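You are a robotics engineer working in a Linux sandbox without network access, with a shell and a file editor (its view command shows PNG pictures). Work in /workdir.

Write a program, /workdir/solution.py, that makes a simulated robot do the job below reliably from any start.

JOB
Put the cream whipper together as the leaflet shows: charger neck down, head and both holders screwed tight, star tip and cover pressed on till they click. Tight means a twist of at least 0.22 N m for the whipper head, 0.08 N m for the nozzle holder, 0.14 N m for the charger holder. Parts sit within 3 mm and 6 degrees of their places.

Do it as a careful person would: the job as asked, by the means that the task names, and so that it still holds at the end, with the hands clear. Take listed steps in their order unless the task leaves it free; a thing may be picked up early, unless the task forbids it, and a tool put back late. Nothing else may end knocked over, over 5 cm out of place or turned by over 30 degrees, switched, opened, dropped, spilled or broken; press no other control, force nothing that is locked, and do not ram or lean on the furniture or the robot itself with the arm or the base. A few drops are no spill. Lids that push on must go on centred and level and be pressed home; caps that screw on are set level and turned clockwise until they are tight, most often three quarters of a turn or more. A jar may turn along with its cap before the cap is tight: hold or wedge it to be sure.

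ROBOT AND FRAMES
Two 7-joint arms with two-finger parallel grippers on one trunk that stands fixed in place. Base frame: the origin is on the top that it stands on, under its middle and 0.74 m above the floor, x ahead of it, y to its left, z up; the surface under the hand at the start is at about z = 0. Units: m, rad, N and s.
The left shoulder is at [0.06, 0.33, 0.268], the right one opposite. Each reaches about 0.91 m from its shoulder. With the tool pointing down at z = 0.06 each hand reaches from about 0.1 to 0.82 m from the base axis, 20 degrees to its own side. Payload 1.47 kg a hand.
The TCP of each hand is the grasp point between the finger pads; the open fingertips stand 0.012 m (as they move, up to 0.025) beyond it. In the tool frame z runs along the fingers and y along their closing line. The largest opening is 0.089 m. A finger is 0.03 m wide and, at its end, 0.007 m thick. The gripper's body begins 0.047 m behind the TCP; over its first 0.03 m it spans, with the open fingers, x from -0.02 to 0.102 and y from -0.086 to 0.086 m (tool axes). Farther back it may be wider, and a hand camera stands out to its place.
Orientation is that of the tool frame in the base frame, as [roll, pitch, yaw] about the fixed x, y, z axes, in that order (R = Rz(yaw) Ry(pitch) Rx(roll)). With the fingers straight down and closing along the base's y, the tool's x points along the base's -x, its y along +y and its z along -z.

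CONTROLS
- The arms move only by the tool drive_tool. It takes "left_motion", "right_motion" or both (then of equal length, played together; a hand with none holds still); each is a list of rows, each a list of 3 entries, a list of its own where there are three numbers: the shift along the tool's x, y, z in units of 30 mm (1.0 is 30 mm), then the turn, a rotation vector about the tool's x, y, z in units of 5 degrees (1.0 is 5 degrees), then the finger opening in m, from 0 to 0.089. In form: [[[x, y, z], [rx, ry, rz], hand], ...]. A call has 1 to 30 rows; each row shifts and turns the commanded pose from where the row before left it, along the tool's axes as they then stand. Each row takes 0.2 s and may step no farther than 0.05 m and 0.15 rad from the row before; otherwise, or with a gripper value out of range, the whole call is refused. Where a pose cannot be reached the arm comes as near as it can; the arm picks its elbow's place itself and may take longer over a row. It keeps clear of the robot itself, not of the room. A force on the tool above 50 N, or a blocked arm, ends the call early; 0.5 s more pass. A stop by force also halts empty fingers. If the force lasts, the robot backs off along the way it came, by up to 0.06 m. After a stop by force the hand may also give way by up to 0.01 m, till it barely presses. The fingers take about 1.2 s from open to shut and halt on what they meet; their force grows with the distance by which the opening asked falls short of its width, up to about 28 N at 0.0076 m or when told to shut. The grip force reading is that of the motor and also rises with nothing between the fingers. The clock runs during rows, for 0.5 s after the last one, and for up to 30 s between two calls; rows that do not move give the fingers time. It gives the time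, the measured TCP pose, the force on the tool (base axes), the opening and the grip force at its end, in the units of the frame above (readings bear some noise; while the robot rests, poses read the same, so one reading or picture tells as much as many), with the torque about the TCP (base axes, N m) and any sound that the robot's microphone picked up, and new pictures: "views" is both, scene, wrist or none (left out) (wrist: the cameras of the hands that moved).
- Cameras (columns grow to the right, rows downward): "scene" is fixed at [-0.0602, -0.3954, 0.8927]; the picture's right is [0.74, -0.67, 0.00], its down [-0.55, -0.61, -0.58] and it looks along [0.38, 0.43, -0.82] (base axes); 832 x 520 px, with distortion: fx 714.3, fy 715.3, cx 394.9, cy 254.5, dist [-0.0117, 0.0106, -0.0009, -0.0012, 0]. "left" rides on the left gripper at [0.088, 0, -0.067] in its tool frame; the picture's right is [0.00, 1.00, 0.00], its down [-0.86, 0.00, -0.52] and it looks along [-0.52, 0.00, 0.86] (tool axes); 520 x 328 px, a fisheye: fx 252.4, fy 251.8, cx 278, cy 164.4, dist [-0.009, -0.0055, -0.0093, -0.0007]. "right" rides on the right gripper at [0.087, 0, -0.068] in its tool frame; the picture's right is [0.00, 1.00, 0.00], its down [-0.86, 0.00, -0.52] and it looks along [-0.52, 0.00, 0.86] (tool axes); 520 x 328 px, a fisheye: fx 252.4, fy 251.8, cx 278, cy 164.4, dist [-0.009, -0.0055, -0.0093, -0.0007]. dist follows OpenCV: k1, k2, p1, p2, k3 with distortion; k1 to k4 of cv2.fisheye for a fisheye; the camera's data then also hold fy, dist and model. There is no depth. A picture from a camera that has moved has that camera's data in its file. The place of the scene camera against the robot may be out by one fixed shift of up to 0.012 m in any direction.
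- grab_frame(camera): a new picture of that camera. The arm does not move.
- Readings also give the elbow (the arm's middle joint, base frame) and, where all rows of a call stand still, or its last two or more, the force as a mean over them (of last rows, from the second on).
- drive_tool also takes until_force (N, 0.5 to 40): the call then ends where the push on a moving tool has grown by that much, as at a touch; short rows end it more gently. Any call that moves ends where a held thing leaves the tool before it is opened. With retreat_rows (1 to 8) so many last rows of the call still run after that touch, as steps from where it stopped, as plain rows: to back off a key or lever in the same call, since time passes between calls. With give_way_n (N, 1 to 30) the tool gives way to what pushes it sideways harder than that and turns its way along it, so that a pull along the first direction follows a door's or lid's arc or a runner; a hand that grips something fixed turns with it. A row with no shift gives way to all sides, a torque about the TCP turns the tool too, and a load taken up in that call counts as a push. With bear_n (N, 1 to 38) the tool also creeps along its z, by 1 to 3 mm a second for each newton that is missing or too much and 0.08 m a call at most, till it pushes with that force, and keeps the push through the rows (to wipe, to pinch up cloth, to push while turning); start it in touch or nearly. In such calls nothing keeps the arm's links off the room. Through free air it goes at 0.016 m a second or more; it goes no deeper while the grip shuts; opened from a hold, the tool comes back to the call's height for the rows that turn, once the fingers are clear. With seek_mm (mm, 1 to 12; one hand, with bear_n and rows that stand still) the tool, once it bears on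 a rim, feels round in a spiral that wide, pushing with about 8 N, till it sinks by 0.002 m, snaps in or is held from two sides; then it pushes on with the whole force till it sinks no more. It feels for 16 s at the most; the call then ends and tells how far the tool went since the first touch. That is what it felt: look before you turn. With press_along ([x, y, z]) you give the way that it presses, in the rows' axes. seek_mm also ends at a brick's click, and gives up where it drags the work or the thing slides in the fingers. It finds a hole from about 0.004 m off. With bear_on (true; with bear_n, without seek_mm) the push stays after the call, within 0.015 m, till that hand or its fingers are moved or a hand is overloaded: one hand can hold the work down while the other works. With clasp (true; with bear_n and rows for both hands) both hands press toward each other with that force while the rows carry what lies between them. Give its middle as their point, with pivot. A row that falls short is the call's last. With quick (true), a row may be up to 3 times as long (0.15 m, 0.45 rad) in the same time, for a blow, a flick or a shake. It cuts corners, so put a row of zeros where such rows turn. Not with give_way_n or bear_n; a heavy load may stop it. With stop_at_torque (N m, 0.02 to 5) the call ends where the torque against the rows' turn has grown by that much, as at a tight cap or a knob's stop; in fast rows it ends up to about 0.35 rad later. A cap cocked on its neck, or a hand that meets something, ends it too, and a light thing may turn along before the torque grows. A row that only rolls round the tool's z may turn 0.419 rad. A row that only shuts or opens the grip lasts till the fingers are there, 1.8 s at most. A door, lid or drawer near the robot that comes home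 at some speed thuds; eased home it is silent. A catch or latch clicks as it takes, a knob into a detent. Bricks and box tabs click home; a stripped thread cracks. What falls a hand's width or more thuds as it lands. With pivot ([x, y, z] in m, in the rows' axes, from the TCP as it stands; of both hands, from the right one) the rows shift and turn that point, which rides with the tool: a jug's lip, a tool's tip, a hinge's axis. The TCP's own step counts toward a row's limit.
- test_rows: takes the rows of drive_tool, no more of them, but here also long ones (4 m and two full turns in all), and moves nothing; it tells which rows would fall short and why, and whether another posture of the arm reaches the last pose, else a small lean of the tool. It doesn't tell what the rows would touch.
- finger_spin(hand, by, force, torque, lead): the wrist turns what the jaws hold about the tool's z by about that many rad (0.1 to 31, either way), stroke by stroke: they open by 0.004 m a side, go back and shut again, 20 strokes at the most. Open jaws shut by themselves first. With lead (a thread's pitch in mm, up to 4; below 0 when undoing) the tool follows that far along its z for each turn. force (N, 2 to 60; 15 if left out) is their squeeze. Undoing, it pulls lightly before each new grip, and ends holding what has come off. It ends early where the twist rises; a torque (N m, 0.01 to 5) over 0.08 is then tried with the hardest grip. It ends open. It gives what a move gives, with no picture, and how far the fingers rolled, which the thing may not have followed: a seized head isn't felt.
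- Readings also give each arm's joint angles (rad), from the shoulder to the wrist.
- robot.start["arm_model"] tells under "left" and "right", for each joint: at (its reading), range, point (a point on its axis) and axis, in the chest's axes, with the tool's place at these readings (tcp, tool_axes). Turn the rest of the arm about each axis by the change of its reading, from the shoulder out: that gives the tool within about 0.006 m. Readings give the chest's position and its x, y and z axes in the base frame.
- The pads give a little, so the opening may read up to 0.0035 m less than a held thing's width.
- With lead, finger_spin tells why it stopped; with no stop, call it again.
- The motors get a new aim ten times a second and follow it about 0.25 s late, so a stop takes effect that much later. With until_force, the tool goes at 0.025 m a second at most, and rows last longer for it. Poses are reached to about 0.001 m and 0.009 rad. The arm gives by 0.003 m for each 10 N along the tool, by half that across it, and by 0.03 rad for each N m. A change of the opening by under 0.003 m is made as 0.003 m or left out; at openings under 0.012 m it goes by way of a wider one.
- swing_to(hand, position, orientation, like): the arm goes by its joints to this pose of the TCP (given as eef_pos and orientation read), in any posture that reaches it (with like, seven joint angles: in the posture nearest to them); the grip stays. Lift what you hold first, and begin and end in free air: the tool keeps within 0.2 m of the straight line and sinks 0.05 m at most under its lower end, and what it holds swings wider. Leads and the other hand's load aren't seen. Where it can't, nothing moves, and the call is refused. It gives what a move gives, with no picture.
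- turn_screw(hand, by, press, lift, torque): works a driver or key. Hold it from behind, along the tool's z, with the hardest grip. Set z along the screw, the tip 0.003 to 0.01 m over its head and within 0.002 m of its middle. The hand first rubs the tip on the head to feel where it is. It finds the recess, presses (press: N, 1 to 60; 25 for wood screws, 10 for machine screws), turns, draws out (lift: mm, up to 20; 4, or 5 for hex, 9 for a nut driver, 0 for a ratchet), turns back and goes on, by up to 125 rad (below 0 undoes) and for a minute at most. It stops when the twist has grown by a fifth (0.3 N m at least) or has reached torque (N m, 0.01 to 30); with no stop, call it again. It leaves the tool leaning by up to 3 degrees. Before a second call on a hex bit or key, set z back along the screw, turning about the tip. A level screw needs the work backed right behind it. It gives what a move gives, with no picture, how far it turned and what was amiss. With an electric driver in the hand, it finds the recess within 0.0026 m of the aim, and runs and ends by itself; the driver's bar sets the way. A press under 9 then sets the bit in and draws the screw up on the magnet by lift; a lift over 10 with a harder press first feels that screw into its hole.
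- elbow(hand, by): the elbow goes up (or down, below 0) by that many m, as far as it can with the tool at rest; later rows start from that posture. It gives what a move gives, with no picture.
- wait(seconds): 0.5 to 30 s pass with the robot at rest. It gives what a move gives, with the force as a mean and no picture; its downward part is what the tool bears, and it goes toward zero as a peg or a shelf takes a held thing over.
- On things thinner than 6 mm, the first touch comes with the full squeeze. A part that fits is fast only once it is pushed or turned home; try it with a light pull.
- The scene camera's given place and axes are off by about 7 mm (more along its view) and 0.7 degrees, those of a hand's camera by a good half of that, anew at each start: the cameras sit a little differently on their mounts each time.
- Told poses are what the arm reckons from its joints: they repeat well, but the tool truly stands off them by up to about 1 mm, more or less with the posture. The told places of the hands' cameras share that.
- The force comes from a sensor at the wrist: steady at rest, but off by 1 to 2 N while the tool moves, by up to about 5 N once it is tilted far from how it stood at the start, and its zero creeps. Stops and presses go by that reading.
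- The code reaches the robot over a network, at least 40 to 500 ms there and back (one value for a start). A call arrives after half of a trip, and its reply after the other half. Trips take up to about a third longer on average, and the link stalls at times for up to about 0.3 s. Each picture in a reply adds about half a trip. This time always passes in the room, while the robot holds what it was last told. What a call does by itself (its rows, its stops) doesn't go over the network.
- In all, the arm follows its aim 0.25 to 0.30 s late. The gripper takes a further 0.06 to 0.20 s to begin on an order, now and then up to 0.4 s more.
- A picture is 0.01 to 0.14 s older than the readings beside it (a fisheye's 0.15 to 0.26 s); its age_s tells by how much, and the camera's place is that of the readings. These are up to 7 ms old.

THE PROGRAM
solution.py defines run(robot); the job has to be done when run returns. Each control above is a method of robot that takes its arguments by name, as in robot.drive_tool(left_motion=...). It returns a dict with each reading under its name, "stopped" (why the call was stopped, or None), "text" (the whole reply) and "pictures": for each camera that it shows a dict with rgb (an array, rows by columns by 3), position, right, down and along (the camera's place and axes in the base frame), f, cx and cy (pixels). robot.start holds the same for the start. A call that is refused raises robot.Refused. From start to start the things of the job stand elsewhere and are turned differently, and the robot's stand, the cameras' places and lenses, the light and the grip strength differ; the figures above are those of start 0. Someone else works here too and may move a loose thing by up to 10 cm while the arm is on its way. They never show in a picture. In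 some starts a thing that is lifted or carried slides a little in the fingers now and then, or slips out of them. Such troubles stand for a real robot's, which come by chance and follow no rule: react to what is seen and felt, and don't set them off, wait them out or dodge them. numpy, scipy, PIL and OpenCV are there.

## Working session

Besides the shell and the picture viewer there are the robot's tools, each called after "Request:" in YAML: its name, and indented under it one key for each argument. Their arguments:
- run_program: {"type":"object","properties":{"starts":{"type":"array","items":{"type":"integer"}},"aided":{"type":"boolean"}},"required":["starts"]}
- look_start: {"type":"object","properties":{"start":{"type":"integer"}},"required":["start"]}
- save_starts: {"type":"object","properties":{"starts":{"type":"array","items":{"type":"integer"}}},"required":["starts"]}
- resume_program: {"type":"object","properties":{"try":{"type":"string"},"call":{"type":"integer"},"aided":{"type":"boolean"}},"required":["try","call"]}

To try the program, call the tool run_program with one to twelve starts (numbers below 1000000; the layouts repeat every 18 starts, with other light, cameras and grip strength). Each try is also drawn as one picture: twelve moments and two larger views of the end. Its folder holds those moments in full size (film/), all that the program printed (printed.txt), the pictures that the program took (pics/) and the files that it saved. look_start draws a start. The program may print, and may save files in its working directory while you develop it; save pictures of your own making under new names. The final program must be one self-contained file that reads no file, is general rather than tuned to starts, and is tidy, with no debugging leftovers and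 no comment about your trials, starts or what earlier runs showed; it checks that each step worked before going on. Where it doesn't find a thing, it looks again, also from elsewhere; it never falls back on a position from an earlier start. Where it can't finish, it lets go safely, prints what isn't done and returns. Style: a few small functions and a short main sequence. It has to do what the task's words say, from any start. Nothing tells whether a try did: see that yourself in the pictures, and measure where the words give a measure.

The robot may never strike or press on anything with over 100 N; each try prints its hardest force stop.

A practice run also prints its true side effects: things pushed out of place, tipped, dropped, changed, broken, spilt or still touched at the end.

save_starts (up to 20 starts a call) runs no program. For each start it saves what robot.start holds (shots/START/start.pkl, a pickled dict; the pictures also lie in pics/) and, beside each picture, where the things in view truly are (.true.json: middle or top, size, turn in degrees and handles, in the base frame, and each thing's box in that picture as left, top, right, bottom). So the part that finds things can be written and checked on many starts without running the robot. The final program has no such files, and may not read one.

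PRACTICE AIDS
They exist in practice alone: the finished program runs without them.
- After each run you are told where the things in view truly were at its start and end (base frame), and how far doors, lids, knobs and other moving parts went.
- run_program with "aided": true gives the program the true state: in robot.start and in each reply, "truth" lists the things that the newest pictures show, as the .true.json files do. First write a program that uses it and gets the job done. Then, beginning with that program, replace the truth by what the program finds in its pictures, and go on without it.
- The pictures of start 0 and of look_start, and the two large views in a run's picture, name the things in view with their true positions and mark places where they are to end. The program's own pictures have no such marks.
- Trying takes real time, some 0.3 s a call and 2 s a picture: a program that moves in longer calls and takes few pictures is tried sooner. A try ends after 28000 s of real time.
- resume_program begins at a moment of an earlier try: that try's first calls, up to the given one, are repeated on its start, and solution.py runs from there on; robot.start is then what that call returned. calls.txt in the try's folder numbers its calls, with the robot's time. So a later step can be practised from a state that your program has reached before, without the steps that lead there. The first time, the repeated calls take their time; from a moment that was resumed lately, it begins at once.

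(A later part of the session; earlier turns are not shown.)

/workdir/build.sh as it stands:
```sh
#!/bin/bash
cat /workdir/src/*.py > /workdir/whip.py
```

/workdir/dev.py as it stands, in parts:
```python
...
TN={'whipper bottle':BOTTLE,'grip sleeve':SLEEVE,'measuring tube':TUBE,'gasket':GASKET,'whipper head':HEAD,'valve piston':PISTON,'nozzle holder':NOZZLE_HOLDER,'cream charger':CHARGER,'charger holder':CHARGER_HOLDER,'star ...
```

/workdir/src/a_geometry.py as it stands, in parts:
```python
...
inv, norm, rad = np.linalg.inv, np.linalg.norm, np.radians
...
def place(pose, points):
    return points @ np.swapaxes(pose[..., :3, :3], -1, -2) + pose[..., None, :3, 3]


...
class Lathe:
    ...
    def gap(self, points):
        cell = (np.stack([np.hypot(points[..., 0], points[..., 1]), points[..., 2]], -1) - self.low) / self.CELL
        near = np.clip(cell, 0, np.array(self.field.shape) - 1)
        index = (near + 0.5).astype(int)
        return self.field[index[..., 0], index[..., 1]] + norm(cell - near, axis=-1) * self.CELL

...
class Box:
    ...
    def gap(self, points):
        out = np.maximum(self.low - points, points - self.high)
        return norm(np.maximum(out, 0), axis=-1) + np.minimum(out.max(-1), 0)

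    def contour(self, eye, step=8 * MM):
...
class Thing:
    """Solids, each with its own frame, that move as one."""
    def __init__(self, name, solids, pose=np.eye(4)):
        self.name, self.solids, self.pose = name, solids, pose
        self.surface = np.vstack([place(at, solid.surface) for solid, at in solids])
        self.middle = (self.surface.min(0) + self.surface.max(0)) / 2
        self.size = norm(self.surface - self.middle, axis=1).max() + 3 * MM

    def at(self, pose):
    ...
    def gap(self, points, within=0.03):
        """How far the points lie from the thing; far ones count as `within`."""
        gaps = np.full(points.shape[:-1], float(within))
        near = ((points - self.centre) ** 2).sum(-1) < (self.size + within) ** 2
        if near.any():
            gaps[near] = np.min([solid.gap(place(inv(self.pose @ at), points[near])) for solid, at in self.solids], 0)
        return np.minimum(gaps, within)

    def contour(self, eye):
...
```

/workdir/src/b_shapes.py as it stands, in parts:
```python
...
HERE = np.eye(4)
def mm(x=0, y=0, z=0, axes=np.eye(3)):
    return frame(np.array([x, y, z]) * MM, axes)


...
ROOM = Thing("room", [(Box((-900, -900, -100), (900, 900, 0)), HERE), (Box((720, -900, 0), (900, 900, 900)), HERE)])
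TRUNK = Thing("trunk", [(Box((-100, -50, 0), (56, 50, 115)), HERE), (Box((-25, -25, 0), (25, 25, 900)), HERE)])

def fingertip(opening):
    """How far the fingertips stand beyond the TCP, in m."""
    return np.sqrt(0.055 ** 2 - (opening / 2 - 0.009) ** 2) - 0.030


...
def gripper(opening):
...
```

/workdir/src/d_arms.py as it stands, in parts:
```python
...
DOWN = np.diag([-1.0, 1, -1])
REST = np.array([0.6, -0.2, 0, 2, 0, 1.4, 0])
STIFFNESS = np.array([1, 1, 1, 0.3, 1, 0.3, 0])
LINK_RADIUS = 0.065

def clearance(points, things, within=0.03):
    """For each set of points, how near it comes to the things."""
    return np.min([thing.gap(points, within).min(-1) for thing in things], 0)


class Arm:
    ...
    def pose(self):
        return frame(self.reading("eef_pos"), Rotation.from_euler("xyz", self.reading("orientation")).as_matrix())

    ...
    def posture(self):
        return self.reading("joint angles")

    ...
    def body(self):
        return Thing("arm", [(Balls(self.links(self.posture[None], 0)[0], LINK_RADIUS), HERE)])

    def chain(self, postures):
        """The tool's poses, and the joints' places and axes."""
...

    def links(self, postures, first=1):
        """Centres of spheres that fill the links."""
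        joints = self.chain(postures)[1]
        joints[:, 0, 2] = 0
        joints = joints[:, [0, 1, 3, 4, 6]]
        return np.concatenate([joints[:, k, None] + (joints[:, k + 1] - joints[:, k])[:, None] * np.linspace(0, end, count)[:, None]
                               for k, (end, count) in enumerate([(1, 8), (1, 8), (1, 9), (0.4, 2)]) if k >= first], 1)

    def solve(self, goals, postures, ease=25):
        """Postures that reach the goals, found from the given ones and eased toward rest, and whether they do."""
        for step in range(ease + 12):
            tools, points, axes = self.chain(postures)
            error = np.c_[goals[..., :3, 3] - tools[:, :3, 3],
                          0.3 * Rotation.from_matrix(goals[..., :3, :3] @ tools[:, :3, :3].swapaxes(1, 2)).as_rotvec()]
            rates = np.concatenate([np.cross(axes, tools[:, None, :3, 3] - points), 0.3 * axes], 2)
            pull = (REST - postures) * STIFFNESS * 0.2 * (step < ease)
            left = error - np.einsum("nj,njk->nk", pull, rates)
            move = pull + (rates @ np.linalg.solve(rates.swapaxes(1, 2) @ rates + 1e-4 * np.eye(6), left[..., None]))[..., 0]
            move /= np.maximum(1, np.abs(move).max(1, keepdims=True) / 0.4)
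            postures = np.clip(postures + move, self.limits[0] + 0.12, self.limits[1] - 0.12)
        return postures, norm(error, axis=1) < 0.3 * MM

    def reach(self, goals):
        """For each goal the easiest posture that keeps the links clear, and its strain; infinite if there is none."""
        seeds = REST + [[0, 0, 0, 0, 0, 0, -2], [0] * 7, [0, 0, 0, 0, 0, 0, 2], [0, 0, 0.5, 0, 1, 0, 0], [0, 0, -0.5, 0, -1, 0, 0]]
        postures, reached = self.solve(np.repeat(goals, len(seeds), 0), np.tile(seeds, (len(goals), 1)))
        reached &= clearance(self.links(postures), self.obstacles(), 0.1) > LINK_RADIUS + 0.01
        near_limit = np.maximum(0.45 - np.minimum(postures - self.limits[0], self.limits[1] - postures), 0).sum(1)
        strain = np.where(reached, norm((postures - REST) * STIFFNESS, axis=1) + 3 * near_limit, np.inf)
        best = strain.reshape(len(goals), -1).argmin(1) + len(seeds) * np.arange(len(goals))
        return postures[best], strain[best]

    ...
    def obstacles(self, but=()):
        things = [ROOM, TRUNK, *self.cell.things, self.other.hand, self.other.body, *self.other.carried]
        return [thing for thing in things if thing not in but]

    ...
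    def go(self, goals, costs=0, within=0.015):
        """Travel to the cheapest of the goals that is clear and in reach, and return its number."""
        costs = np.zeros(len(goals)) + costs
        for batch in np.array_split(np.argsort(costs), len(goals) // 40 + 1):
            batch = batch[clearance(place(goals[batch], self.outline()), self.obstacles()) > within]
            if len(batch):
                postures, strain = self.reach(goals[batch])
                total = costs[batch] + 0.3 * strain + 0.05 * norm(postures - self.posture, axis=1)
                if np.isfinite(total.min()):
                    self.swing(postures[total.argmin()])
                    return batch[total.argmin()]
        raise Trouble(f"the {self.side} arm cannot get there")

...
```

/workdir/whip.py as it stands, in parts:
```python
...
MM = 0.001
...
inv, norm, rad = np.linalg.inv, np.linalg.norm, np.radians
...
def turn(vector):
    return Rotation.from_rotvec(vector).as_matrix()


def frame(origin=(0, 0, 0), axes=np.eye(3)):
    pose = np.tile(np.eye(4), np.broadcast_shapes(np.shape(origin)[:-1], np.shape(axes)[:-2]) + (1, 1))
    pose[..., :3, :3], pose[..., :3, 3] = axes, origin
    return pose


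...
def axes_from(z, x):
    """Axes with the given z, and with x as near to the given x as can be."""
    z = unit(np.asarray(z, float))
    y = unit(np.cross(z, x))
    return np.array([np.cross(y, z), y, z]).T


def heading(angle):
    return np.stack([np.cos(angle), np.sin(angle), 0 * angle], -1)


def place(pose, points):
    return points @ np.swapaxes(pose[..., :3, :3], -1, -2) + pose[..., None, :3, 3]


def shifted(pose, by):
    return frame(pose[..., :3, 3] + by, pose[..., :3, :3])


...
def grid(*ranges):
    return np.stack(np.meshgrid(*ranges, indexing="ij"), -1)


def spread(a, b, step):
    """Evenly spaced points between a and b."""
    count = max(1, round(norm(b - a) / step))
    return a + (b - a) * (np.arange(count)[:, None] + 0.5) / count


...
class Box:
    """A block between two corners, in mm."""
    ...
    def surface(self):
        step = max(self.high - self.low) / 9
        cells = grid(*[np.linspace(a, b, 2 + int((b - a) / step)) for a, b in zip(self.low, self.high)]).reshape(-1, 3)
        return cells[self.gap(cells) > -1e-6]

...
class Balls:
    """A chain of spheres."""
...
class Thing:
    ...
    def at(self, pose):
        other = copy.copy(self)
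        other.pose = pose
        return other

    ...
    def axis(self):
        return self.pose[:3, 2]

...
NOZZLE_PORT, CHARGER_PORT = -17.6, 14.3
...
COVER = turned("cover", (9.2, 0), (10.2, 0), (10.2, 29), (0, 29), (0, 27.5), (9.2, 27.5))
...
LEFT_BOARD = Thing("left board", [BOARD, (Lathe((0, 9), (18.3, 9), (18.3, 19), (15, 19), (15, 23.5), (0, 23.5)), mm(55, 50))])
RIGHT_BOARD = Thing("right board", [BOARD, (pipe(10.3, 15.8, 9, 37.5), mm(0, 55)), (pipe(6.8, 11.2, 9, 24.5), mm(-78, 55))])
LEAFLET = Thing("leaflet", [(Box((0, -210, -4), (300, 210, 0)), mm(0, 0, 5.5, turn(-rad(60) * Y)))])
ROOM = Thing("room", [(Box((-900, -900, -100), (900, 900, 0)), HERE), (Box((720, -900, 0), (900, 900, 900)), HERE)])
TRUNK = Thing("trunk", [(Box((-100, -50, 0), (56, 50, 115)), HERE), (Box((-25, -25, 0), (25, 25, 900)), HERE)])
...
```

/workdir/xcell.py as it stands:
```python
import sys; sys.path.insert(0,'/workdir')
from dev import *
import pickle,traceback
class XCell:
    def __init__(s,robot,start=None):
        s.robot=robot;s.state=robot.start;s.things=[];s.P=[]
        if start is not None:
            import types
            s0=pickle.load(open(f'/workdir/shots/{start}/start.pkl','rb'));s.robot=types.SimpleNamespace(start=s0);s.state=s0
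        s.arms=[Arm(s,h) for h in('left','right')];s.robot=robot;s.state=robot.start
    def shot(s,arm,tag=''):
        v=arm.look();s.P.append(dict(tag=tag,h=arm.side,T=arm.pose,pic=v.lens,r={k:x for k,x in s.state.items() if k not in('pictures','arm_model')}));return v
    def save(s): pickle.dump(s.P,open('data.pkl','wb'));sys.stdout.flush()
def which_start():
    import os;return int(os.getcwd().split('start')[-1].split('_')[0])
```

```bash
cd /workdir; cat > src/f_handling.py <<'E'


# ---------------------------------------------------------------- taking and placing

SPINS = frame(axes=turn(rad(np.arange(0, 360, 15))[:, None] * Z))
CRUISE = 0.095


@functools.cache
def holds(solid):
    """Ways to hold a turned solid, best first: (cost, lean from its axis, width in mm, tool pose in its frame)."""
    found = []
    for a, b in solid.sides:
        if a[0] == b[0] and b[1] - a[1] > 4 * MM:
            lean, aside, height = grid(rad(np.arange(-150, 151, 15)), np.arange(-9, 10, 3) * MM,
                                       np.arange(a[1] - 9 * MM, b[1], 2 * MM)).reshape(-1, 3).T
            tips = frame(np.c_[aside, 0 * aside, height], turn(lean[:, None] * Y) @ DOWN)
            line = place(inv(tips), spread(a[1] * Z, b[1] * Z, MM))
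            touch = (np.abs(line[..., 0]) < 13.5 * MM) & (-38 * MM < line[..., 2]) & (line[..., 2] < -0.4 * MM)
            length = touch.sum(1)
            off_middle = np.abs((line[..., 0] * touch).sum(1)) / np.maximum(length, 1)
            cost = 0.6 * np.abs(lean) + 0.8 * (1 - np.minimum(length / 17, 1)) + 30 * off_middle - 0.5 * height
            tools = tips @ frame(-fingertip(2 * a[0]) * Z)
            found += [(cost[k], abs(lean[k]), 2 * a[0] / MM, tools[k]) for k in np.flatnonzero(length >= min(7, touch.shape[1] - 1))]
    return sorted(found, key=lambda hold: hold[0])


def room_for(tools, width, spare, things, within=0.012):
    """How much room the hand has at these poses, shut and opened by `spare` mm, and on its way up from them."""
    room = np.full(len(tools), within)
    for opening, lift in [(0, 0), (spare, 0), (spare, 0.012), (spare, 0.03), (spare, 0.055), (spare, 0.085)]:
        free = room > 0
        if free.any():
            points = place(shifted(tools[free], lift * Z), gripper(round(width + opening)).surface[::2])
            room[free] = np.minimum(room[free], clearance(points, things, within))
    return room


def squared(part):
    """The pose of a turned part, turned about its axis so that its y is level."""
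    return frame(part.pose[:3, 3], axes_from(part.axis, Z + 0.01 * X)) if len(part.solids) == 1 else part.pose


def plan_grasp(cell, part, suits):
    """The best (arm, tool pose, width, opening) to take the part with a hold that `suits` what follows, or None."""
    ground = [ROOM, *cell.boards]
    near = [thing for thing in (TRUNK, *cell.things) if thing is not part and thing not in ground]
    options = []
    for cost, lean, width, hold in holds(part.solids[0][0]):
        if options and cost > min(option[0] for option in options):
            break
        tools = squared(part) @ SPINS @ hold
        tools = tools[(tools[:, 2, 2] < -0.4) & (np.abs(tools[:, 2, 1]) < 0.13 + 0.2 * (abs(part.axis[2]) > 0.9))]
        tools = tools[place(tools, gripper(round(width)).surface[::5])[..., 2].min(1, initial=1) > MM]
        if not len(tools) or not suits(lean, width, hold):
            continue
        tools = tools[clearance(place(tools, gripper(round(width + 3)).surface), [part]) > 0.9 * MM]
        for spare, haste in [(16, 0), (9, 0.15)]:
            low, room = room_for(tools, width, spare, ground), room_for(tools, width, spare, near + [part] * (len(part.solids) > 1))
            fine = (low > 1.3 * MM) & (room > (2 * MM if len(part.solids) == 1 else -MM))
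            for arm in cell.arms * bool(fine.any()):
                strain = np.maximum(*[arm.reach(shifted(tools[fine], lift * Z), near)[1] for lift in (0, CRUISE)])
                total = cost + haste + 0.15 * strain - 40 * (room[fine] - 0.012) + 100 * np.maximum(3 * MM - low[fine], 0)
                options += [(t, arm, tool, width, width + spare) for t, tool in zip(total - 0.1, tools[fine]) if np.isfinite(t)]
    return min(options, key=lambda option: option[0])[1:] if options else None
E
python - <<'E'
s=open('/workdir/src/d_arms.py').read()
s=s.replace("    def reach(self, goals):","    def reach(self, goals, things):").replace("clearance(self.links(postures), self.obstacles(), 0.1) > LINK_RADIUS + 0.01","clearance(self.links(postures), things, 0.1) > LINK_RADIUS + 0.01").replace("self.reach(goals[batch])","self.reach(goals[batch], self.obstacles())")
open('/workdir/src/d_arms.py','w').write(s)
E
./build.sh
cat >> xcell.py <<'E'
def seed(c,s):
    G=pickle.load(open('/workdir/gt.pkl','rb'))[s]
    F=[f.at(p) for f,p in zip((LEFT_BOARD,RIGHT_BOARD,LEAFLET),G['F'])];c.boards=F[:2]
    c.parts={m.name:m.at(G['parts'][m.name]) for m in TN.values()};c.things=F+list(c.parts.values())
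    for a in c.arms: a.camera.error=G['cams'][a.side]
E
cat > t8.py <<'E'
from xcell import *
import types
for s in range(18):
    s0=pickle.load(open(f'shots/{s}/start.pkl','rb'));c=XCell(types.SimpleNamespace(start=s0));seed(c,s);o=[]
    for n,p in list(c.parts.items())[1:]:
        t0=time.time()
        if p.axis[2]>0.9: f=lambda l,w,h:l==0
        else: f=lambda l,w,h:place(h,gripper(round(w+9)).surface)[:,2].min()>0.002
        g=plan_grasp(c,p,f)
        if g is None: o.append(f'**{n} NONE**');continue
        h=inv(p.pose)@g[1]@frame(fingertip(g[2]*MM)*Z)
        o.append('%s %s %d° w%d+%d z%d (%.0fs)'%(n[:4]+n[-2:],g[0].side[0],np.degrees(np.arccos(-h[2,2])),g[2],g[3]-g[2],h[2,3]*1e3,time.time()-t0))
    print(s,' | '.join(o),flush=True)
E
export OMP_NUM_THREADS=1; time timeout 550 python t8.py
```

```text
/workdir/t8.py:12: RuntimeWarning: invalid value encountered in arccos
  o.append('%s %s %d° w%d+%d z%d (%.0fs)'%(n[:4]+n[-2:],g[0].side[0],np.degrees(np.arccos(-h[2,2])),g[2],g[3]-g[2],h[2,3]*1e3,time.time()-t0))
Traceback (most recent call last):
  File "/workdir/t8.py", line 12, in <module>
    o.append('%s %s %d° w%d+%d z%d (%.0fs)'%(n[:4]+n[-2:],g[0].side[0],np.degrees(np.arccos(-h[2,2])),g[2],g[3]-g[2],h[2,3]*1e3,time.time()-t0))
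             ~~~~~~~~~~~~~~~~~~~~~~~~~~~~~~^~~~~~~~~~~~~~~~~~~~~~~~~~~~~~~~~~~~~~~~~~~~~~~~~~~~~~~~~~~~~~~~~~~~~~~~~~~~~~~~~~~~~~~~~~~~~~~~~~~~
ValueError: cannot convert float NaN to integer

real	0m2.029s
user	0m1.954s
sys	0m0.053s
```

```bash
cd /workdir; sed -i 's/np.arccos(-h\[2,2\])/np.arccos(min(1,-h[2,2]))/' t8.py; export OMP_NUM_THREADS=1; time timeout 570 python t8.py
```

```text
0 sleeve l 0° w59+16 z27 (1s) | measbe l 29° w29+16 z46 (0s) | gasket l 0° w42+16 z-1 (1s) | headad l 0° w57+16 z15 (26s) | piston l 0° w9+16 z9 (3s) | nozzer r 59° w22+16 z14 (2s) | charer r 0° w17+16 z40 (1s) | charer r 59° w29+15 z49 (12s) | **star tip NONE** | coveer l 59° w20+16 z14 (1s)
1 sleeve l 0° w59+16 z27 (1s) | measbe r 0° w29+16 z38 (1s) | gasket l 0° w42+16 z0 (1s) | headad l 0° w57+16 z15 (25s) | piston l 0° w9+16 z8 (3s) | nozzer r 59° w22+16 z14 (3s) | charer l 0° w17+16 z40 (9s) | charer l 59° w29+15 z49 (14s) | **star tip NONE** | coveer r 59° w20+16 z16 (2s)
2 sleeve r 0° w59+16 z27 (8s) | **measuring tube NONE** | gasket l 0° w42+16 z0 (0s) | headad l 0° w57+16 z14 (23s) | piston l 0° w9+16 z9 (3s) | nozzer r 45° w22+16 z12 (3s) | charer r 0° w17+16 z40 (1s) | charer r 59° w29+15 z39 (9s) | **star tip NONE** | coveer l 45° w20+16 z12 (3s)
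3 sleeve r 0° w59+16 z27 (5s) | measbe l 29° w29+16 z46 (0s) | gasket l 0° w42+16 z-1 (3s) | headad l 0° w57+16 z15 (22s) | piston l 0° w9+16 z8 (9s) | nozzer l 59° w22+16 z16 (2s) | charer r 0° w17+16 z40 (1s) | charer r 45° w29+15 z49 (26s) | **star tip NONE** | coveer l 59° w20+16 z14 (2s)
4 sleeve r 0° w59+16 z27 (8s) | measbe r 29° w29+16 z46 (0s) | gasket r 0° w42+16 z0 (3s) | headad l 0° w57+16 z15 (22s) | piston r 0° w9+16 z12 (5s) | nozzer l 59° w22+16 z16 (2s) | charer l 0° w17+16 z40 (9s) | charer r 45° w29+15 z51 (5s) | **star tip NONE** | coveer l 59° w20+16 z15 (2s)
5 sleeve r 0° w59+16 z23 (7s) | **measuring tube NONE** | gasket l 0° w42+16 z0 (0s) | headad r 0° w57+16 z15 (24s) | piston l 0° w9+16 z9 (2s) | nozzer r 59° w22+16 z16 (3s) | charer r 0° w17+16 z40 (1s) | charer l 75° w29+15 z33 (34s) | **star tip NONE** | coveer r 45° w20+16 z12 (1s)
6 sleeve r 0° w59+16 z27 (7s) | measbe l 0° w29+16 z38 (1s) | gasket l 0° w42+16 z0 (0s) | headad l 0° w57+16 z14 (23s) | piston r 0° w9+16 z9 (1s) | **nozzle holder NONE** | charer r 0° w17+16 z40 (1s) | charer l 45° w29+15 z51 (13s) | **star tip NONE** | coveer r 45° w20+16 z13 (1s)
7 sleeve r 0° w59+16 z27 (8s) | measbe r 0° w29+16 z38 (1s) | gasket l 0° w42+16 z-1 (1s) | headad l 0° w57+16 z15 (27s) | piston l 0° w9+16 z8 (3s) | nozzer l 59° w22+16 z15 (1s) | charer r 0° w17+16 z40 (1s) | **charger holder NONE** | **star tip NONE** | coveer r 59° w20+16 z15 (2s)
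8 sleeve r 0° w59+16 z27 (8s) | measbe r 30° w29+16 z46 (0s) | gasket l 0° w42+16 z-1 (3s) | headad l 0° w57+16 z15 (23s) | piston r 0° w9+16 z9 (1s) | **nozzle holder NONE** | charer r 0° w17+16 z40 (0s) | **charger holder NONE** | **star tip NONE** | coveer l 59° w20+16 z15 (2s)
real	9m30.007s
user	9m27.370s
sys	0m0.255s
```

```bash
cd /workdir; python - <<'E'
s=open('/workdir/src/d_arms.py').read()
s=s.replace("def links(self, postures, first=1):","def links(self, postures, first=2):")
open('/workdir/src/d_arms.py','w').write(s)
s=open('/workdir/src/b_shapes.py').read()
s=s.replace('''(Box((-25, -25, 0), (25, 25, 900)), HERE)])''','''(Box((-25, -25, 0), (25, 25, 900)), HERE),
                        *[(Balls(spread(0 * Z, 0.3 * Z, 0.02), 0.065), mm(60, side * 330, -10)) for side in (1, -1)]])''')
open('/workdir/src/b_shapes.py','w').write(s)
E
./build.sh
cat > t9.py <<'E'
from xcell import *
import types
for s in range(0,18):
    s0=pickle.load(open(f'shots/{s}/start.pkl','rb'));c=XCell(types.SimpleNamespace(start=s0));seed(c,s)
    b=c.parts['bottle'].pose[:3,3];o=[]
    things=[ROOM,TRUNK,c.things[2]]
    for lean in (90,70):
      for arm in c.arms:
        # hand stands on the side given by az, camera up
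        G=np.array([frame(b+0.195*Z+heading(np.array(a))*0.03,axes_from(-heading(np.array(a))*np.sin(rad(lean))-Z*np.cos(rad(lean)),Z)) for a in rad(np.arange(-180,180,15.))])
        t0=time.time();q,st=arm.reach(G,things);ok=clearance(place(G,gripper(20).surface[::3]),things)>0.015
        o.append(''.join('.' if not(k and np.isfinite(x)) else str(min(9,int(x*2))) for x,k in zip(st,ok)))
    print('%2d'%s,b[:2],' | '.join(o),'%.2f'%(time.time()-t0),flush=True)
E
export OMP_NUM_THREADS=1; time timeout 500 python t9.py
```

```text
 0 [ 0.31 -0.07] ............32223459.76. | 57....533322234.53333... | .....3.....322222333334. | 36...7422222234..33222.. 0.07
 1 [0.32 0.06] 5..333335.4..223335....7 | ..67.7543222............ | 3..22233..4322222235...5 | .3433333222223.....322.. 0.07
 2 [0.34 0.02] ...3333.......223347...6 | .68..753322........3.3.. | 3.222233..32222222346.44 | .3444332222222....32222. 0.07
 3 [ 0.22 -0.11] ..4..........223457.77.. | 4......43333..3....4.... | ...........22222333335.. | 4......32222223....3.... 0.07
 4 [0.21 0.05] .........432223335....85 | .......53322..3.......4. | .....3...332221124.....4 | ...5974422222223..4..... 0.07
 5 [ 0.27 -0.05] .............222346...7. | .5....643322.234.4433... | ......3...2222222334.44. | .......32212223...333... 0.07
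 6 [0.32 0.07] 5..333334.4..223334..... | ..67.7543223............ | 3..22233..4322222237...5 | .343333322222......3.2.. 0.07
 7 [0.33 0.01] ...3333......2223357...6 | .5...7533222......3333.. | ...22233..32222222346.44 | .44.7332222222....3222.. 0.07
 8 [0.26 0.02] ......34.4322223346....5 | ..6...643322..3...4..... | ....333...322112236...64 | ..5.964322222224.4332... 0.07
 9 [0.21 0.06] .........432223335....85 | ...8...543222.3.......4. | .....3...33222112......4 | ...5984422222223..4..... 0.07
10 [ 0.32 -0.01] .....3.......2223457..75 | .6...7533222......333... | ...2223....2222222337.43 | .45.74322222223..33222.. 0.06
11 [ 0.33 -0.1 ] ..............333458.65. | 5....643332...4.433333.. | ............322223322243 | 4....632222223...33222.2 0.06
12 [ 0.27 -0.02] ..............22346...7. | .5....643322..35.433.... | ....2334.432222223369.5. | .45...532211223...332... 0.06
13 [ 0.27 -0.05] .............222346...7. | .5....643322..34.4333... | ......3...2222222334.44. | .......32212223...332... 0.06
14 [ 0.33 -0.13] ..............333447.65. | 6....6433333....433333.4 | .............22223322243 | ......32222233..33222223 0.07
15 [0.21 0.01] ......4.5322222335....6. | .......5332222235....... | .....4...322111224...... | .......422211223........ 0.07
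16 [ 0.23 -0.05] .............223357...6. | .5.....53332..34..4..... | ......4..32222222347955. | .4.....42212223....3.... 0.07
17 [0.33 0.06] 5..333335.4..2223347...7 | ..67.7543223............ | 3..22233..4322222235...5 | .343333322222......332.. 0.07
real	0m5.604s
user	0m5.179s
sys	0m0.339s
```

```bash
cd /workdir; python - <<'E'
s=open('/workdir/src/d_arms.py').read()
a=s.index("    def links(self");b=s.index("    def solve(")
s=s[:a]+'''    def links(self, postures):
        """Centres of spheres that fill the forearm and the wrist."""
        tools, joints, _ = self.chain(postures)
        forearm = joints[:, 3, None] + (joints[:, 4] - joints[:, 3])[:, None] * np.linspace(0, 1, 9)[:, None]
        return np.concatenate([forearm, place(tools, np.outer([-0.24, -0.2], Z))], 1)

'''+s[b:]
s=s.replace("""        return Thing("arm", [(Balls(self.links(self.posture[None], 0)[0], LINK_RADIUS), HERE)])""","""        forearm = self.links(self.posture[None])[0]
        return Thing("arm", [(Balls(np.vstack([spread(self.points[0], forearm[0], 0.04), forearm]), LINK_RADIUS), HERE)])""")
s=s.replace("LINK_RADIUS = 0.065","LINK_RADIUS = 0.06").replace("STIFFNESS = np.array([1, 1, 1, 0.3, 1, 0.3, 0])","STIFFNESS = np.array([0.7, 1, 1, 0.3, 1, 0.3, 0])")
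open('/workdir/src/d_arms.py','w').write(s)
s=open('/workdir/src/a_geometry.py').read()
s=s.replace('''        gaps = np.full(points.shape[:-1], float(within))
        near = ((points - self.centre) ** 2).sum(-1) < (self.size + within) ** 2
        if near.any():
            gaps[near] = np.min([solid.gap(place(inv(self.pose @ at), points[near])) for solid, at in self.solids], 0)
        return np.minimum(gaps, within)
''','''        flat = points.reshape(-1, 3).T
        gaps = np.full(flat.shape[1], float(within))
        for (solid, at), corners in zip(self.solids, self.corners):
            box, near = place(self.pose, corners), np.ones(len(gaps), bool)
            for values, low, high in zip(flat, box.min(0) - within, box.max(0) + within):
                near &= (low < values) & (values < high)
            if near.any():
                gaps[near] = np.minimum(gaps[near], solid.gap(place(inv(self.pose @ at), flat.T[near])))
        return gaps.reshape(points.shape[:-1])
''')
s=s.replace('''        self.surface = np.vstack([place(at, solid.surface) for solid, at in solids])
''','''        self.surface = np.vstack([place(at, solid.surface) for solid, at in solids])
        self.corners = [place(at, grid(*zip(solid.surface.min(0) - 2 * MM, solid.surface.max(0) + 2 * MM)).reshape(-1, 3))
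                        for solid, at in solids]
''')
s=s.replace('''    return points @ np.swapaxes(pose[..., :3, :3], -1, -2) + pose[..., None, :3, 3]''','''    return (pose[..., :3, :3] @ points.swapaxes(-1, -2) + pose[..., :3, 3:]).swapaxes(-1, -2)''')
s=s.replace('''        out = np.maximum(self.low - points, points - self.high)
        return norm(np.maximum(out, 0), axis=-1) + np.minimum(out.max(-1), 0)
''','''        out = np.maximum(self.low - points, points - self.high)
        return norm(np.maximum(out, 0), axis=-1) + np.minimum(out.max(-1), 0)
''')
open('/workdir/src/a_geometry.py','w').write(s)
s=open('/workdir/src/f_handling.py').read()
a=s.index("def room_for(")
s=s[:a]+'''def room_for(tools, width, spare, things, within=0.012):
    """How much room the hand has at these poses, shut and opened by `spare` mm, and on its way up from them."""
    room = np.full(len(tools), within)
    for opening, lift in [(0, 0), (spare, 0), (spare, 0.015), (spare, 0.04), (spare, 0.075)]:
        free = room > 0
        if free.any():
            points = place(shifted(tools[free], lift * Z), gripper(round(width + opening)).surface[::2])
            room[free] = np.minimum(room[free], clearance(points, things, within))
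    return room


def squared(part):
    """The pose of a turned part, turned about its axis so that its y is level."""
    return frame(part.pose[:3, 3], axes_from(part.axis, Z + 0.01 * X)) if len(part.solids) == 1 else part.pose


def grasps(cell, part, goals, upright):
    """Grasps with room both where the part is and at some of its goals: (cost, tool pose, width, opening, goals' tools)."""
    ground = [ROOM, *cell.boards]
    near = [thing for thing in (TRUNK, *cell.things) if thing is not part and thing not in ground]
    for cost, lean, width, hold in holds(part.solids[0][0]):
        tools = squared(part) @ SPINS @ hold
        tools = tools[(tools[:, 2, 2] < -0.4) & (np.abs(tools[:, 2, 1]) < 0.13 + 0.2 * (abs(part.axis[2]) > 0.9))]
        tools = tools[clearance(place(tools, gripper(round(width)).surface[:230]), ground) > 0.8 * MM]
        if len(tools) and (lean == 0 or not upright):
            tools = tools[clearance(place(tools, gripper(round(width + 3)).surface), [part]) > 0.9 * MM]
            ends = goals @ hold
            ends = ends[room_for(ends, width, 7, ground + near, 2 * MM) > MM] if len(tools) else []
            for spare, haste in [(16, 0), (8, 0.15)] * bool(len(ends)):
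                low, room = room_for(tools, width, spare, ground, 3 * MM), room_for(tools, width, spare, near)
                costs = cost + haste + 40 * (0.012 - room) + 100 * (3 * MM - low) + 2 * np.abs(tools[:, 2, 1])
                yield cost, [(costs[k], tools[k], width, width + spare, ends)
                             for k in np.flatnonzero((low > 1.3 * MM) & (room > 2 * MM))]


def plan_grasp(cell, part, goals, upright=False):
    """The best (arm, tool pose, width, opening) to take the part and bring it to one of the goals, or None."""
    things, options = [ROOM, TRUNK, *cell.things], []
    for least, more in itertools.chain(grasps(cell, part, goals, upright), [(np.inf, [])]):
        options = sorted(options + more, key=lambda option: option[0])
        while options and (options[0][0] < least + 0.1 or len(options) > 150):
            batch, options = options[:16], options[16:]
            costs, tools = map(np.array, list(zip(*batch))[:2])
            strains = [np.maximum(*[arm.reach(shifted(tools, lift * Z), things)[1] for lift in (0, CRUISE)]) for arm in cell.arms]
            totals = costs + 0.15 * np.array(strains)
            for side, k in zip(*np.unravel_index(np.argsort(totals, None)[:6], totals.shape)):
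                if np.isfinite(totals[side, k]) and cell.arms[side].reach(batch[k][4], things)[1].min() < 2.5:
                    return cell.arms[side], *batch[k][1:4]
    return None
'''
open('/workdir/src/f_handling.py','w').write(s)
E
./build.sh
cat > t8.py <<'E'
from xcell import *
import types
SEAT={'sleeve':(0,26),'measuring tube':(0,82.6),'gasket':(0,120),'head':(0,104),'piston':(NOZZLE_PORT,104+34),'nozzle holder':(NOZZLE_PORT,104+47.4),'charger':(CHARGER_PORT,104+36),'charger holder':(CHARGER_PORT,104+39),'star tip':(NOZZLE_PORT,104+77.4),'cover':(NOZZLE_PORT,104+89.4)}
for s in map(int,sys.argv[1:]):
    s0=pickle.load(open(f'shots/{s}/start.pkl','rb'));c=XCell(types.SimpleNamespace(start=s0));seed(c,s);o=[]
    B=frame(c.parts['bottle'].pose[:3,3],turn(Z*rad(120)))
    for n,(x,z) in SEAT.items():
        p=c.parts[n];t0=time.time();goal=B@mm(x,0,z)
        g=plan_grasp(c,p,goal@SPINS)
        if g is None: o.append(f'**{n} NONE (%.0fs)**'%(time.time()-t0))
        else:
            h=inv(p.pose)@g[1]@frame(fingertip(g[2]*MM)*Z)
            o.append('%s %s %d° w%d+%d z%d (%.0fs)'%(n[:4]+n[-2:],g[0].side[0],np.degrees(np.arccos(min(1,-h[2,2])))+.5,g[2],g[3]-g[2],h[2,3]*1e3,time.time()-t0))
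        p.pose=goal@mm(0,0,-16*(n=='sleeve'))
    print(s,' | '.join(o),flush=True)
E
export OMP_NUM_THREADS=1; time timeout 250 python t8.py 0 2 7
```

```text
0 sleeve l 0° w59+16 z27 (0s) | measbe l 30° w29+16 z46 (1s) | gasket l 0° w42+16 z-1 (0s) | headad l 0° w57+16 z15 (0s) | piston l 0° w9+16 z26 (2s) | nozzer r 60° w22+16 z16 (2s) | charer r 0° w17+16 z40 (0s) | charer r 30° w29+15 z49 (0s) | **star tip NONE (2s)** | coveer r 75° w20+16 z16 (1s)
2 sleeve r 0° w59+16 z27 (0s) | **measuring tube NONE (4s)** | gasket l 0° w42+16 z0 (0s) | headad l 0° w57+16 z14 (0s) | piston l 0° w9+16 z26 (1s) | nozzer l 60° w22+16 z16 (2s) | charer r 0° w17+16 z40 (0s) | charer r 30° w29+15 z48 (0s) | starip r 45° w19+16 z1 (0s) | coveer l 75° w20+16 z19 (0s)
7 sleeve r 0° w59+16 z27 (0s) | measbe r 0° w29+16 z38 (1s) | gasket l 0° w42+16 z0 (0s) | headad l 0° w57+16 z15 (0s) | piston l 0° w9+16 z26 (1s) | nozzer l 30° w22+16 z3 (1s) | charer r 0° w17+16 z40 (0s) | charer r 90° w29+7 z10 (13s) | **star tip NONE (2s)** | coveer r 75° w20+16 z17 (0s)
real	0m36.240s
user	0m35.972s
sys	0m0.176s
```

```bash
cd /workdir; python - <<'E'
s=open('/workdir/src/f_handling.py').read()
s=s.replace("np.arange(a[1] - 9 * MM, b[1], 2 * MM)","np.arange(a[1] - 9 * MM, b[1] + 12 * MM, 2 * MM)")
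s=s.replace("cost = 0.6 * np.abs(lean) + 0.8 * (1 - np.minimum(length / 17, 1)) + 30 * off_middle - 0.5 * height","cost = 0.25 * np.abs(lean) + 0.8 * (1 - np.minimum(length / 17, 1)) + 8 * off_middle + 15 * np.abs(aside - 0.006 * np.sin(-lean)) - 2 * height")
s=s.replace('''    return sorted(found, key=lambda hold: hold[0])''','''    return found''').replace("Ways to hold a turned solid, best first:","Ways to hold a turned solid:")
s=s.replace('''    for cost, lean, width, hold in holds(part.solids[0][0]):
''','''    tilt = np.arccos(np.clip(part.axis[2], -1, 1))
    ranked = [(cost + 0.5 * (lean - tilt) ** 2, lean, *rest) for cost, lean, *rest in holds(part.solids[0][0])]
    for cost, lean, width, hold in sorted(ranked, key=lambda hold: hold[0]):
''')
s=s.replace('''            ends = goals @ hold
            ends = ends[room_for(ends, width, 7, ground + near, 2 * MM) > MM] if len(tools) else []
            for spare, haste in [(16, 0), (8, 0.15)] * bool(len(ends)):
''','''            at_goal = room_for(goals @ hold, width, 7, ground + near, 3 * MM) if len(tools) else np.zeros(len(goals))
            ends = (goals @ hold)[at_goal > max(MM, 0.7 * at_goal.max())]
            for spare, haste in [(16, 0), (8, 0.15)] * bool(len(ends)):
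''')
s=s.replace("100 * (3 * MM - low) + 2 *","100 * (6 * MM - low - at_goal.max()) + 2 *")
open('/workdir/src/f_handling.py','w').write(s)
E
./build.sh; python - <<'E'
from whip import *
for c,l,w,h in sorted(holds(COVER.solids[0][0]),key=lambda h:h[0]+0.5*(h[1]-1.57)**2)[:8]:
    t=h@frame(fingertip(w*MM)*Z);print(round(c,2),np.degrees(l).round(),t[:3,3].round(4),t[:3,2].round(2))
E
export OMP_NUM_THREADS=1; (timeout 280 python t8.py 0 2 7 5 6 8 9 10 11 > o1.txt &  timeout 280 python t8.py 1 3 4 12 13 14 15 16 17 > o2.txt; wait); cat o1.txt o2.txt
```

```text
0.31 75.0 [0.006 0.    0.015] [ 0.97  0.   -0.26]
0.31 75.0 [-0.006  0.     0.015] [-0.97  0.   -0.26]
0.31 75.0 [0.006 0.    0.013] [ 0.97  0.   -0.26]
0.31 75.0 [-0.006  0.     0.013] [-0.97  0.   -0.26]
0.31 75.0 [0.006 0.    0.017] [ 0.97  0.   -0.26]
0.31 75.0 [-0.006  0.     0.017] [-0.97  0.   -0.26]
0.31 75.0 [0.006 0.    0.019] [ 0.97  0.   -0.26]
0.31 75.0 [-0.006  0.     0.019] [-0.97  0.   -0.26]
0 sleeve l 0° w59+16 z27 (1s) | measbe l 75° w29+16 z54 (2s) | gasket l 0° w42+16 z-1 (0s) | headad l 0° w57+16 z15 (0s) | piston l 0° w9+16 z26 (2s) | nozzer r 75° w22+16 z16 (0s) | charer r 0° w17+16 z40 (0s) | charer l 75° w29+15 z50 (0s) | **star tip NONE (3s)** | coveer r 90° w20+16 z18 (0s)
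2 sleeve r 0° w59+16 z27 (0s) | measbe r 75° w29+16 z54 (2s) | gasket l 0° w42+16 z0 (0s) | headad l 0° w57+16 z14 (0s) | piston l 0° w9+16 z26 (1s) | nozzer r 75° w22+16 z18 (1s) | charer r 0° w17+16 z40 (0s) | charer r 75° w29+15 z50 (0s) | starip r 90° w19+16 z19 (2s) | coveer l 90° w20+16 z18 (0s)
7 sleeve r 0° w59+16 z27 (0s) | measbe r 0° w29+16 z38 (1s) | gasket l 0° w42+16 z0 (0s) | headad l 0° w57+16 z15 (0s) | piston l 0° w9+16 z26 (1s) | nozzer l 90° w22+16 z17 (1s) | charer r 0° w17+16 z40 (0s) | charer r 90° w29+7 z10 (9s) | **star tip NONE (3s)** | coveer r 90° w20+16 z19 (0s)
5 sleeve r 0° w59+16 z26 (0s) | measbe l 90° w29+16 z54 (4s) | gasket l 0° w42+16 z0 (0s) | headad r 0° w57+16 z15 (0s) | piston r 0° w9+16 z26 (1s) | nozzer l 75° w22+16 z16 (0s) | charer r 0° w17+16 z40 (0s) | charer l 75° w29+15 z51 (0s) | **star tip NONE (1s)** | coveer l 75° w20+16 z17 (1s)
6 sleeve r 0° w59+16 z27 (0s) | measbe l 0° w29+16 z38 (1s) | gasket l 0° w42+16 z0 (0s) | headad l 0° w57+16 z14 (0s) | piston r 0° w9+16 z26 (1s) | nozzer r 75° w22+16 z17 (0s) | charer r 0° w17+16 z40 (0s) | charer r 75° w29+15 z50 (0s) | starip l 90° w19+16 z18 (1s) | coveer l 90° w20+16 z16 (0s)
8 sleeve r 0° w59+16 z27 (0s) | measbe r 90° w29+16 z54 (3s) | gasket l 0° w42+16 z-1 (0s) | headad l 0° w57+16 z15 (0s) | piston r 0° w9+16 z26 (1s) | nozzer r 75° w22+16 z16 (0s) | charer r 0° w17+16 z40 (0s) | **charger holder NONE (49s)** | starip r 90° w19+16 z19 (2s) | coveer r 75° w20+16 z17 (1s)
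9 sleeve r 15° w59+16 z27 (1s) | measbe l 60° w29+16 z52 (2s) | gasket l 0° w42+16 z-1 (0s) | headad l 0° w57+16 z15 (0s) | piston l 0° w9+16 z26 (2s) | nozzer r 105° w22+16 z21 (4s) | charer r 0° w17+16 z40 (0s) | charer l 90° w29+15 z53 (2s) | starip l 90° w19+16 z18 (1s) | coveer l 90° w20+16 z19 (0s)
10 sleeve r 0° w59+16 z26 (0s) | measbe l 75° w29+16 z54 (2s) | gasket l 0° w42+16 z0 (0s) | headad r 0° w57+16 z14 (0s) | piston r 0° w9+16 z26 (1s) | nozzer r 75° w22+16 z17 (0s) | charer r 0° w17+16 z40 (0s) | charer r 75° w29+15 z50 (0s) | starip r 90° w19+16 z17 (1s) | coveer r 75° w20+16 z17 (2s)
11 sleeve l 0° w59+16 z27 (0s) | measbe l 0° w29+16 z38 (1s) | gasket l 0° w42+16 z-1 (0s) | headad l 0° w57+16 z15 (1s) | piston r 15° w9+16 z32 (14s) | nozzer r 75° w22+16 z16 (0s) | charer r 75° w17+16 z48 (0s) | charer r 75° w29+15 z40 (1s) | starip r 90° w19+16 z17 (1s) | coveer r 75° w20+16 z17 (0s)
1 sleeve l 0° w59+16 z27 (0s) | measbe r 0° w29+16 z38 (1s) | gasket l 0° w42+16 z0 (0s) | headad l 0° w57+16 z15 (0s) | piston l 0° w9+16 z26 (1s) | nozzer r 90° w22+16 z16 (0s) | charer l 0° w17+16 z40 (0s) | charer l 75° w29+15 z50 (0s) | starip r 90° w19+16 z17 (1s) | coveer r 75° w20+16 z16 (0s)
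3 sleeve r 0° w59+16 z27 (0s) | measbe r 75° w29+16 z54 (2s) | gasket l 0° w42+16 z-1 (0s) | headad l 0° w57+16 z15 (0s) | piston l 0° w9+16 z26 (1s) | nozzer l 75° w22+16 z17 (0s) | charer r 0° w17+16 z40 (0s) | charer l 90° w29+15 z52 (2s) | starip r 60° w19+16 z0 (3s) | coveer r 90° w20+16 z19 (0s)
4 sleeve r 0° w59+16 z27 (0s) | measbe r 45° w29+16 z50 (5s) | gasket r 0° w42+16 z0 (0s) | headad l 0° w57+16 z15 (0s) | piston r 0° w9+16 z26 (1s) | nozzer l 75° w22+16 z16 (0s) | charer l 0° w17+16 z40 (0s) | charer l 75° w29+15 z51 (0s) | starip l 90° w19+16 z18 (1s) | coveer l 90° w20+16 z16 (1s)
12 sleeve r 0° w59+16 z27 (0s) | **measuring tube NONE (5s)** | gasket l 0° w42+16 z0 (0s) | headad l 0° w57+16 z14 (1s) | piston r 0° w9+16 z26 (1s) | nozzer l 105° w22+16 z35 (17s) | charer l 0° w17+16 z40 (0s) | charer l 75° w29+15 z51 (0s) | **star tip NONE (2s)** | coveer r 105° w20+16 z21 (4s)
13 sleeve l 0° w59+16 z27 (0s) | measbe r 0° w29+16 z38 (1s) | gasket l 0° w42+16 z-1 (0s) | headad l 0° w57+16 z15 (0s) | piston r 0° w9+16 z26 (1s) | nozzer r 90° w22+16 z17 (1s) | charer r 0° w17+16 z40 (0s) | charer l 90° w29+15 z53 (2s) | **star tip NONE (3s)** | **cover NONE (12s)**
14 sleeve l 0° w59+16 z27 (0s) | measbe r 0° w29+16 z38 (1s) | gasket l 0° w42+16 z0 (0s) | headad l 0° w57+16 z14 (0s) | piston r 0° w9+16 z26 (1s) | nozzer l 75° w22+16 z19 (1s) | charer r 0° w17+16 z40 (0s) | charer r 75° w29+15 z50 (0s) | starip r 90° w19+16 z19 (2s) | **cover NONE (4s)**
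15 sleeve r 15° w59+16 z27 (2s) | measbe l 75° w29+16 z54 (2s) | gasket r 0° w42+16 z-1 (0s) | headad l 0° w57+16 z15 (0s) | piston l 0° w9+16 z26 (1s) | nozzer r 90° w22+16 z19 (3s) | charer r 0° w17+16 z40 (0s) | charer r 90° w29+15 z52 (1s) | starip l 90° w19+16 z17 (1s) | coveer r 90° w20+16 z18 (0s)
16 sleeve r 0° w59+16 z27 (0s) | measbe r 15° w29+16 z42 (3s) | gasket l 0° w42+16 z-1 (0s) | headad l 0° w57+16 z15 (0s) | piston r 0° w9+16 z26 (1s) | nozzer l 75° w22+16 z1 (7s) | charer r 0° w17+16 z40 (0s) | charer r 75° w29+15 z50 (0s) | starip r 90° w19+16 z17 (1s) | coveer r 90° w20+16 z18 (5s)
17 sleeve l 0° w59+16 z27 (0s) | measbe r 0° w29+16 z38 (1s) | gasket l 0° w42+16 z-1 (0s) | headad l 0° w57+16 z15 (0s) | piston r 0° w9+16 z26 (1s) | nozzer l 75° w22+16 z17 (0s) | charer l 0° w17+16 z40 (0s) | charer r 75° w29+15 z59 (2s) | starip r 90° w19+16 z19 (2s) | coveer r 90° w20+16 z17 (0s)
```

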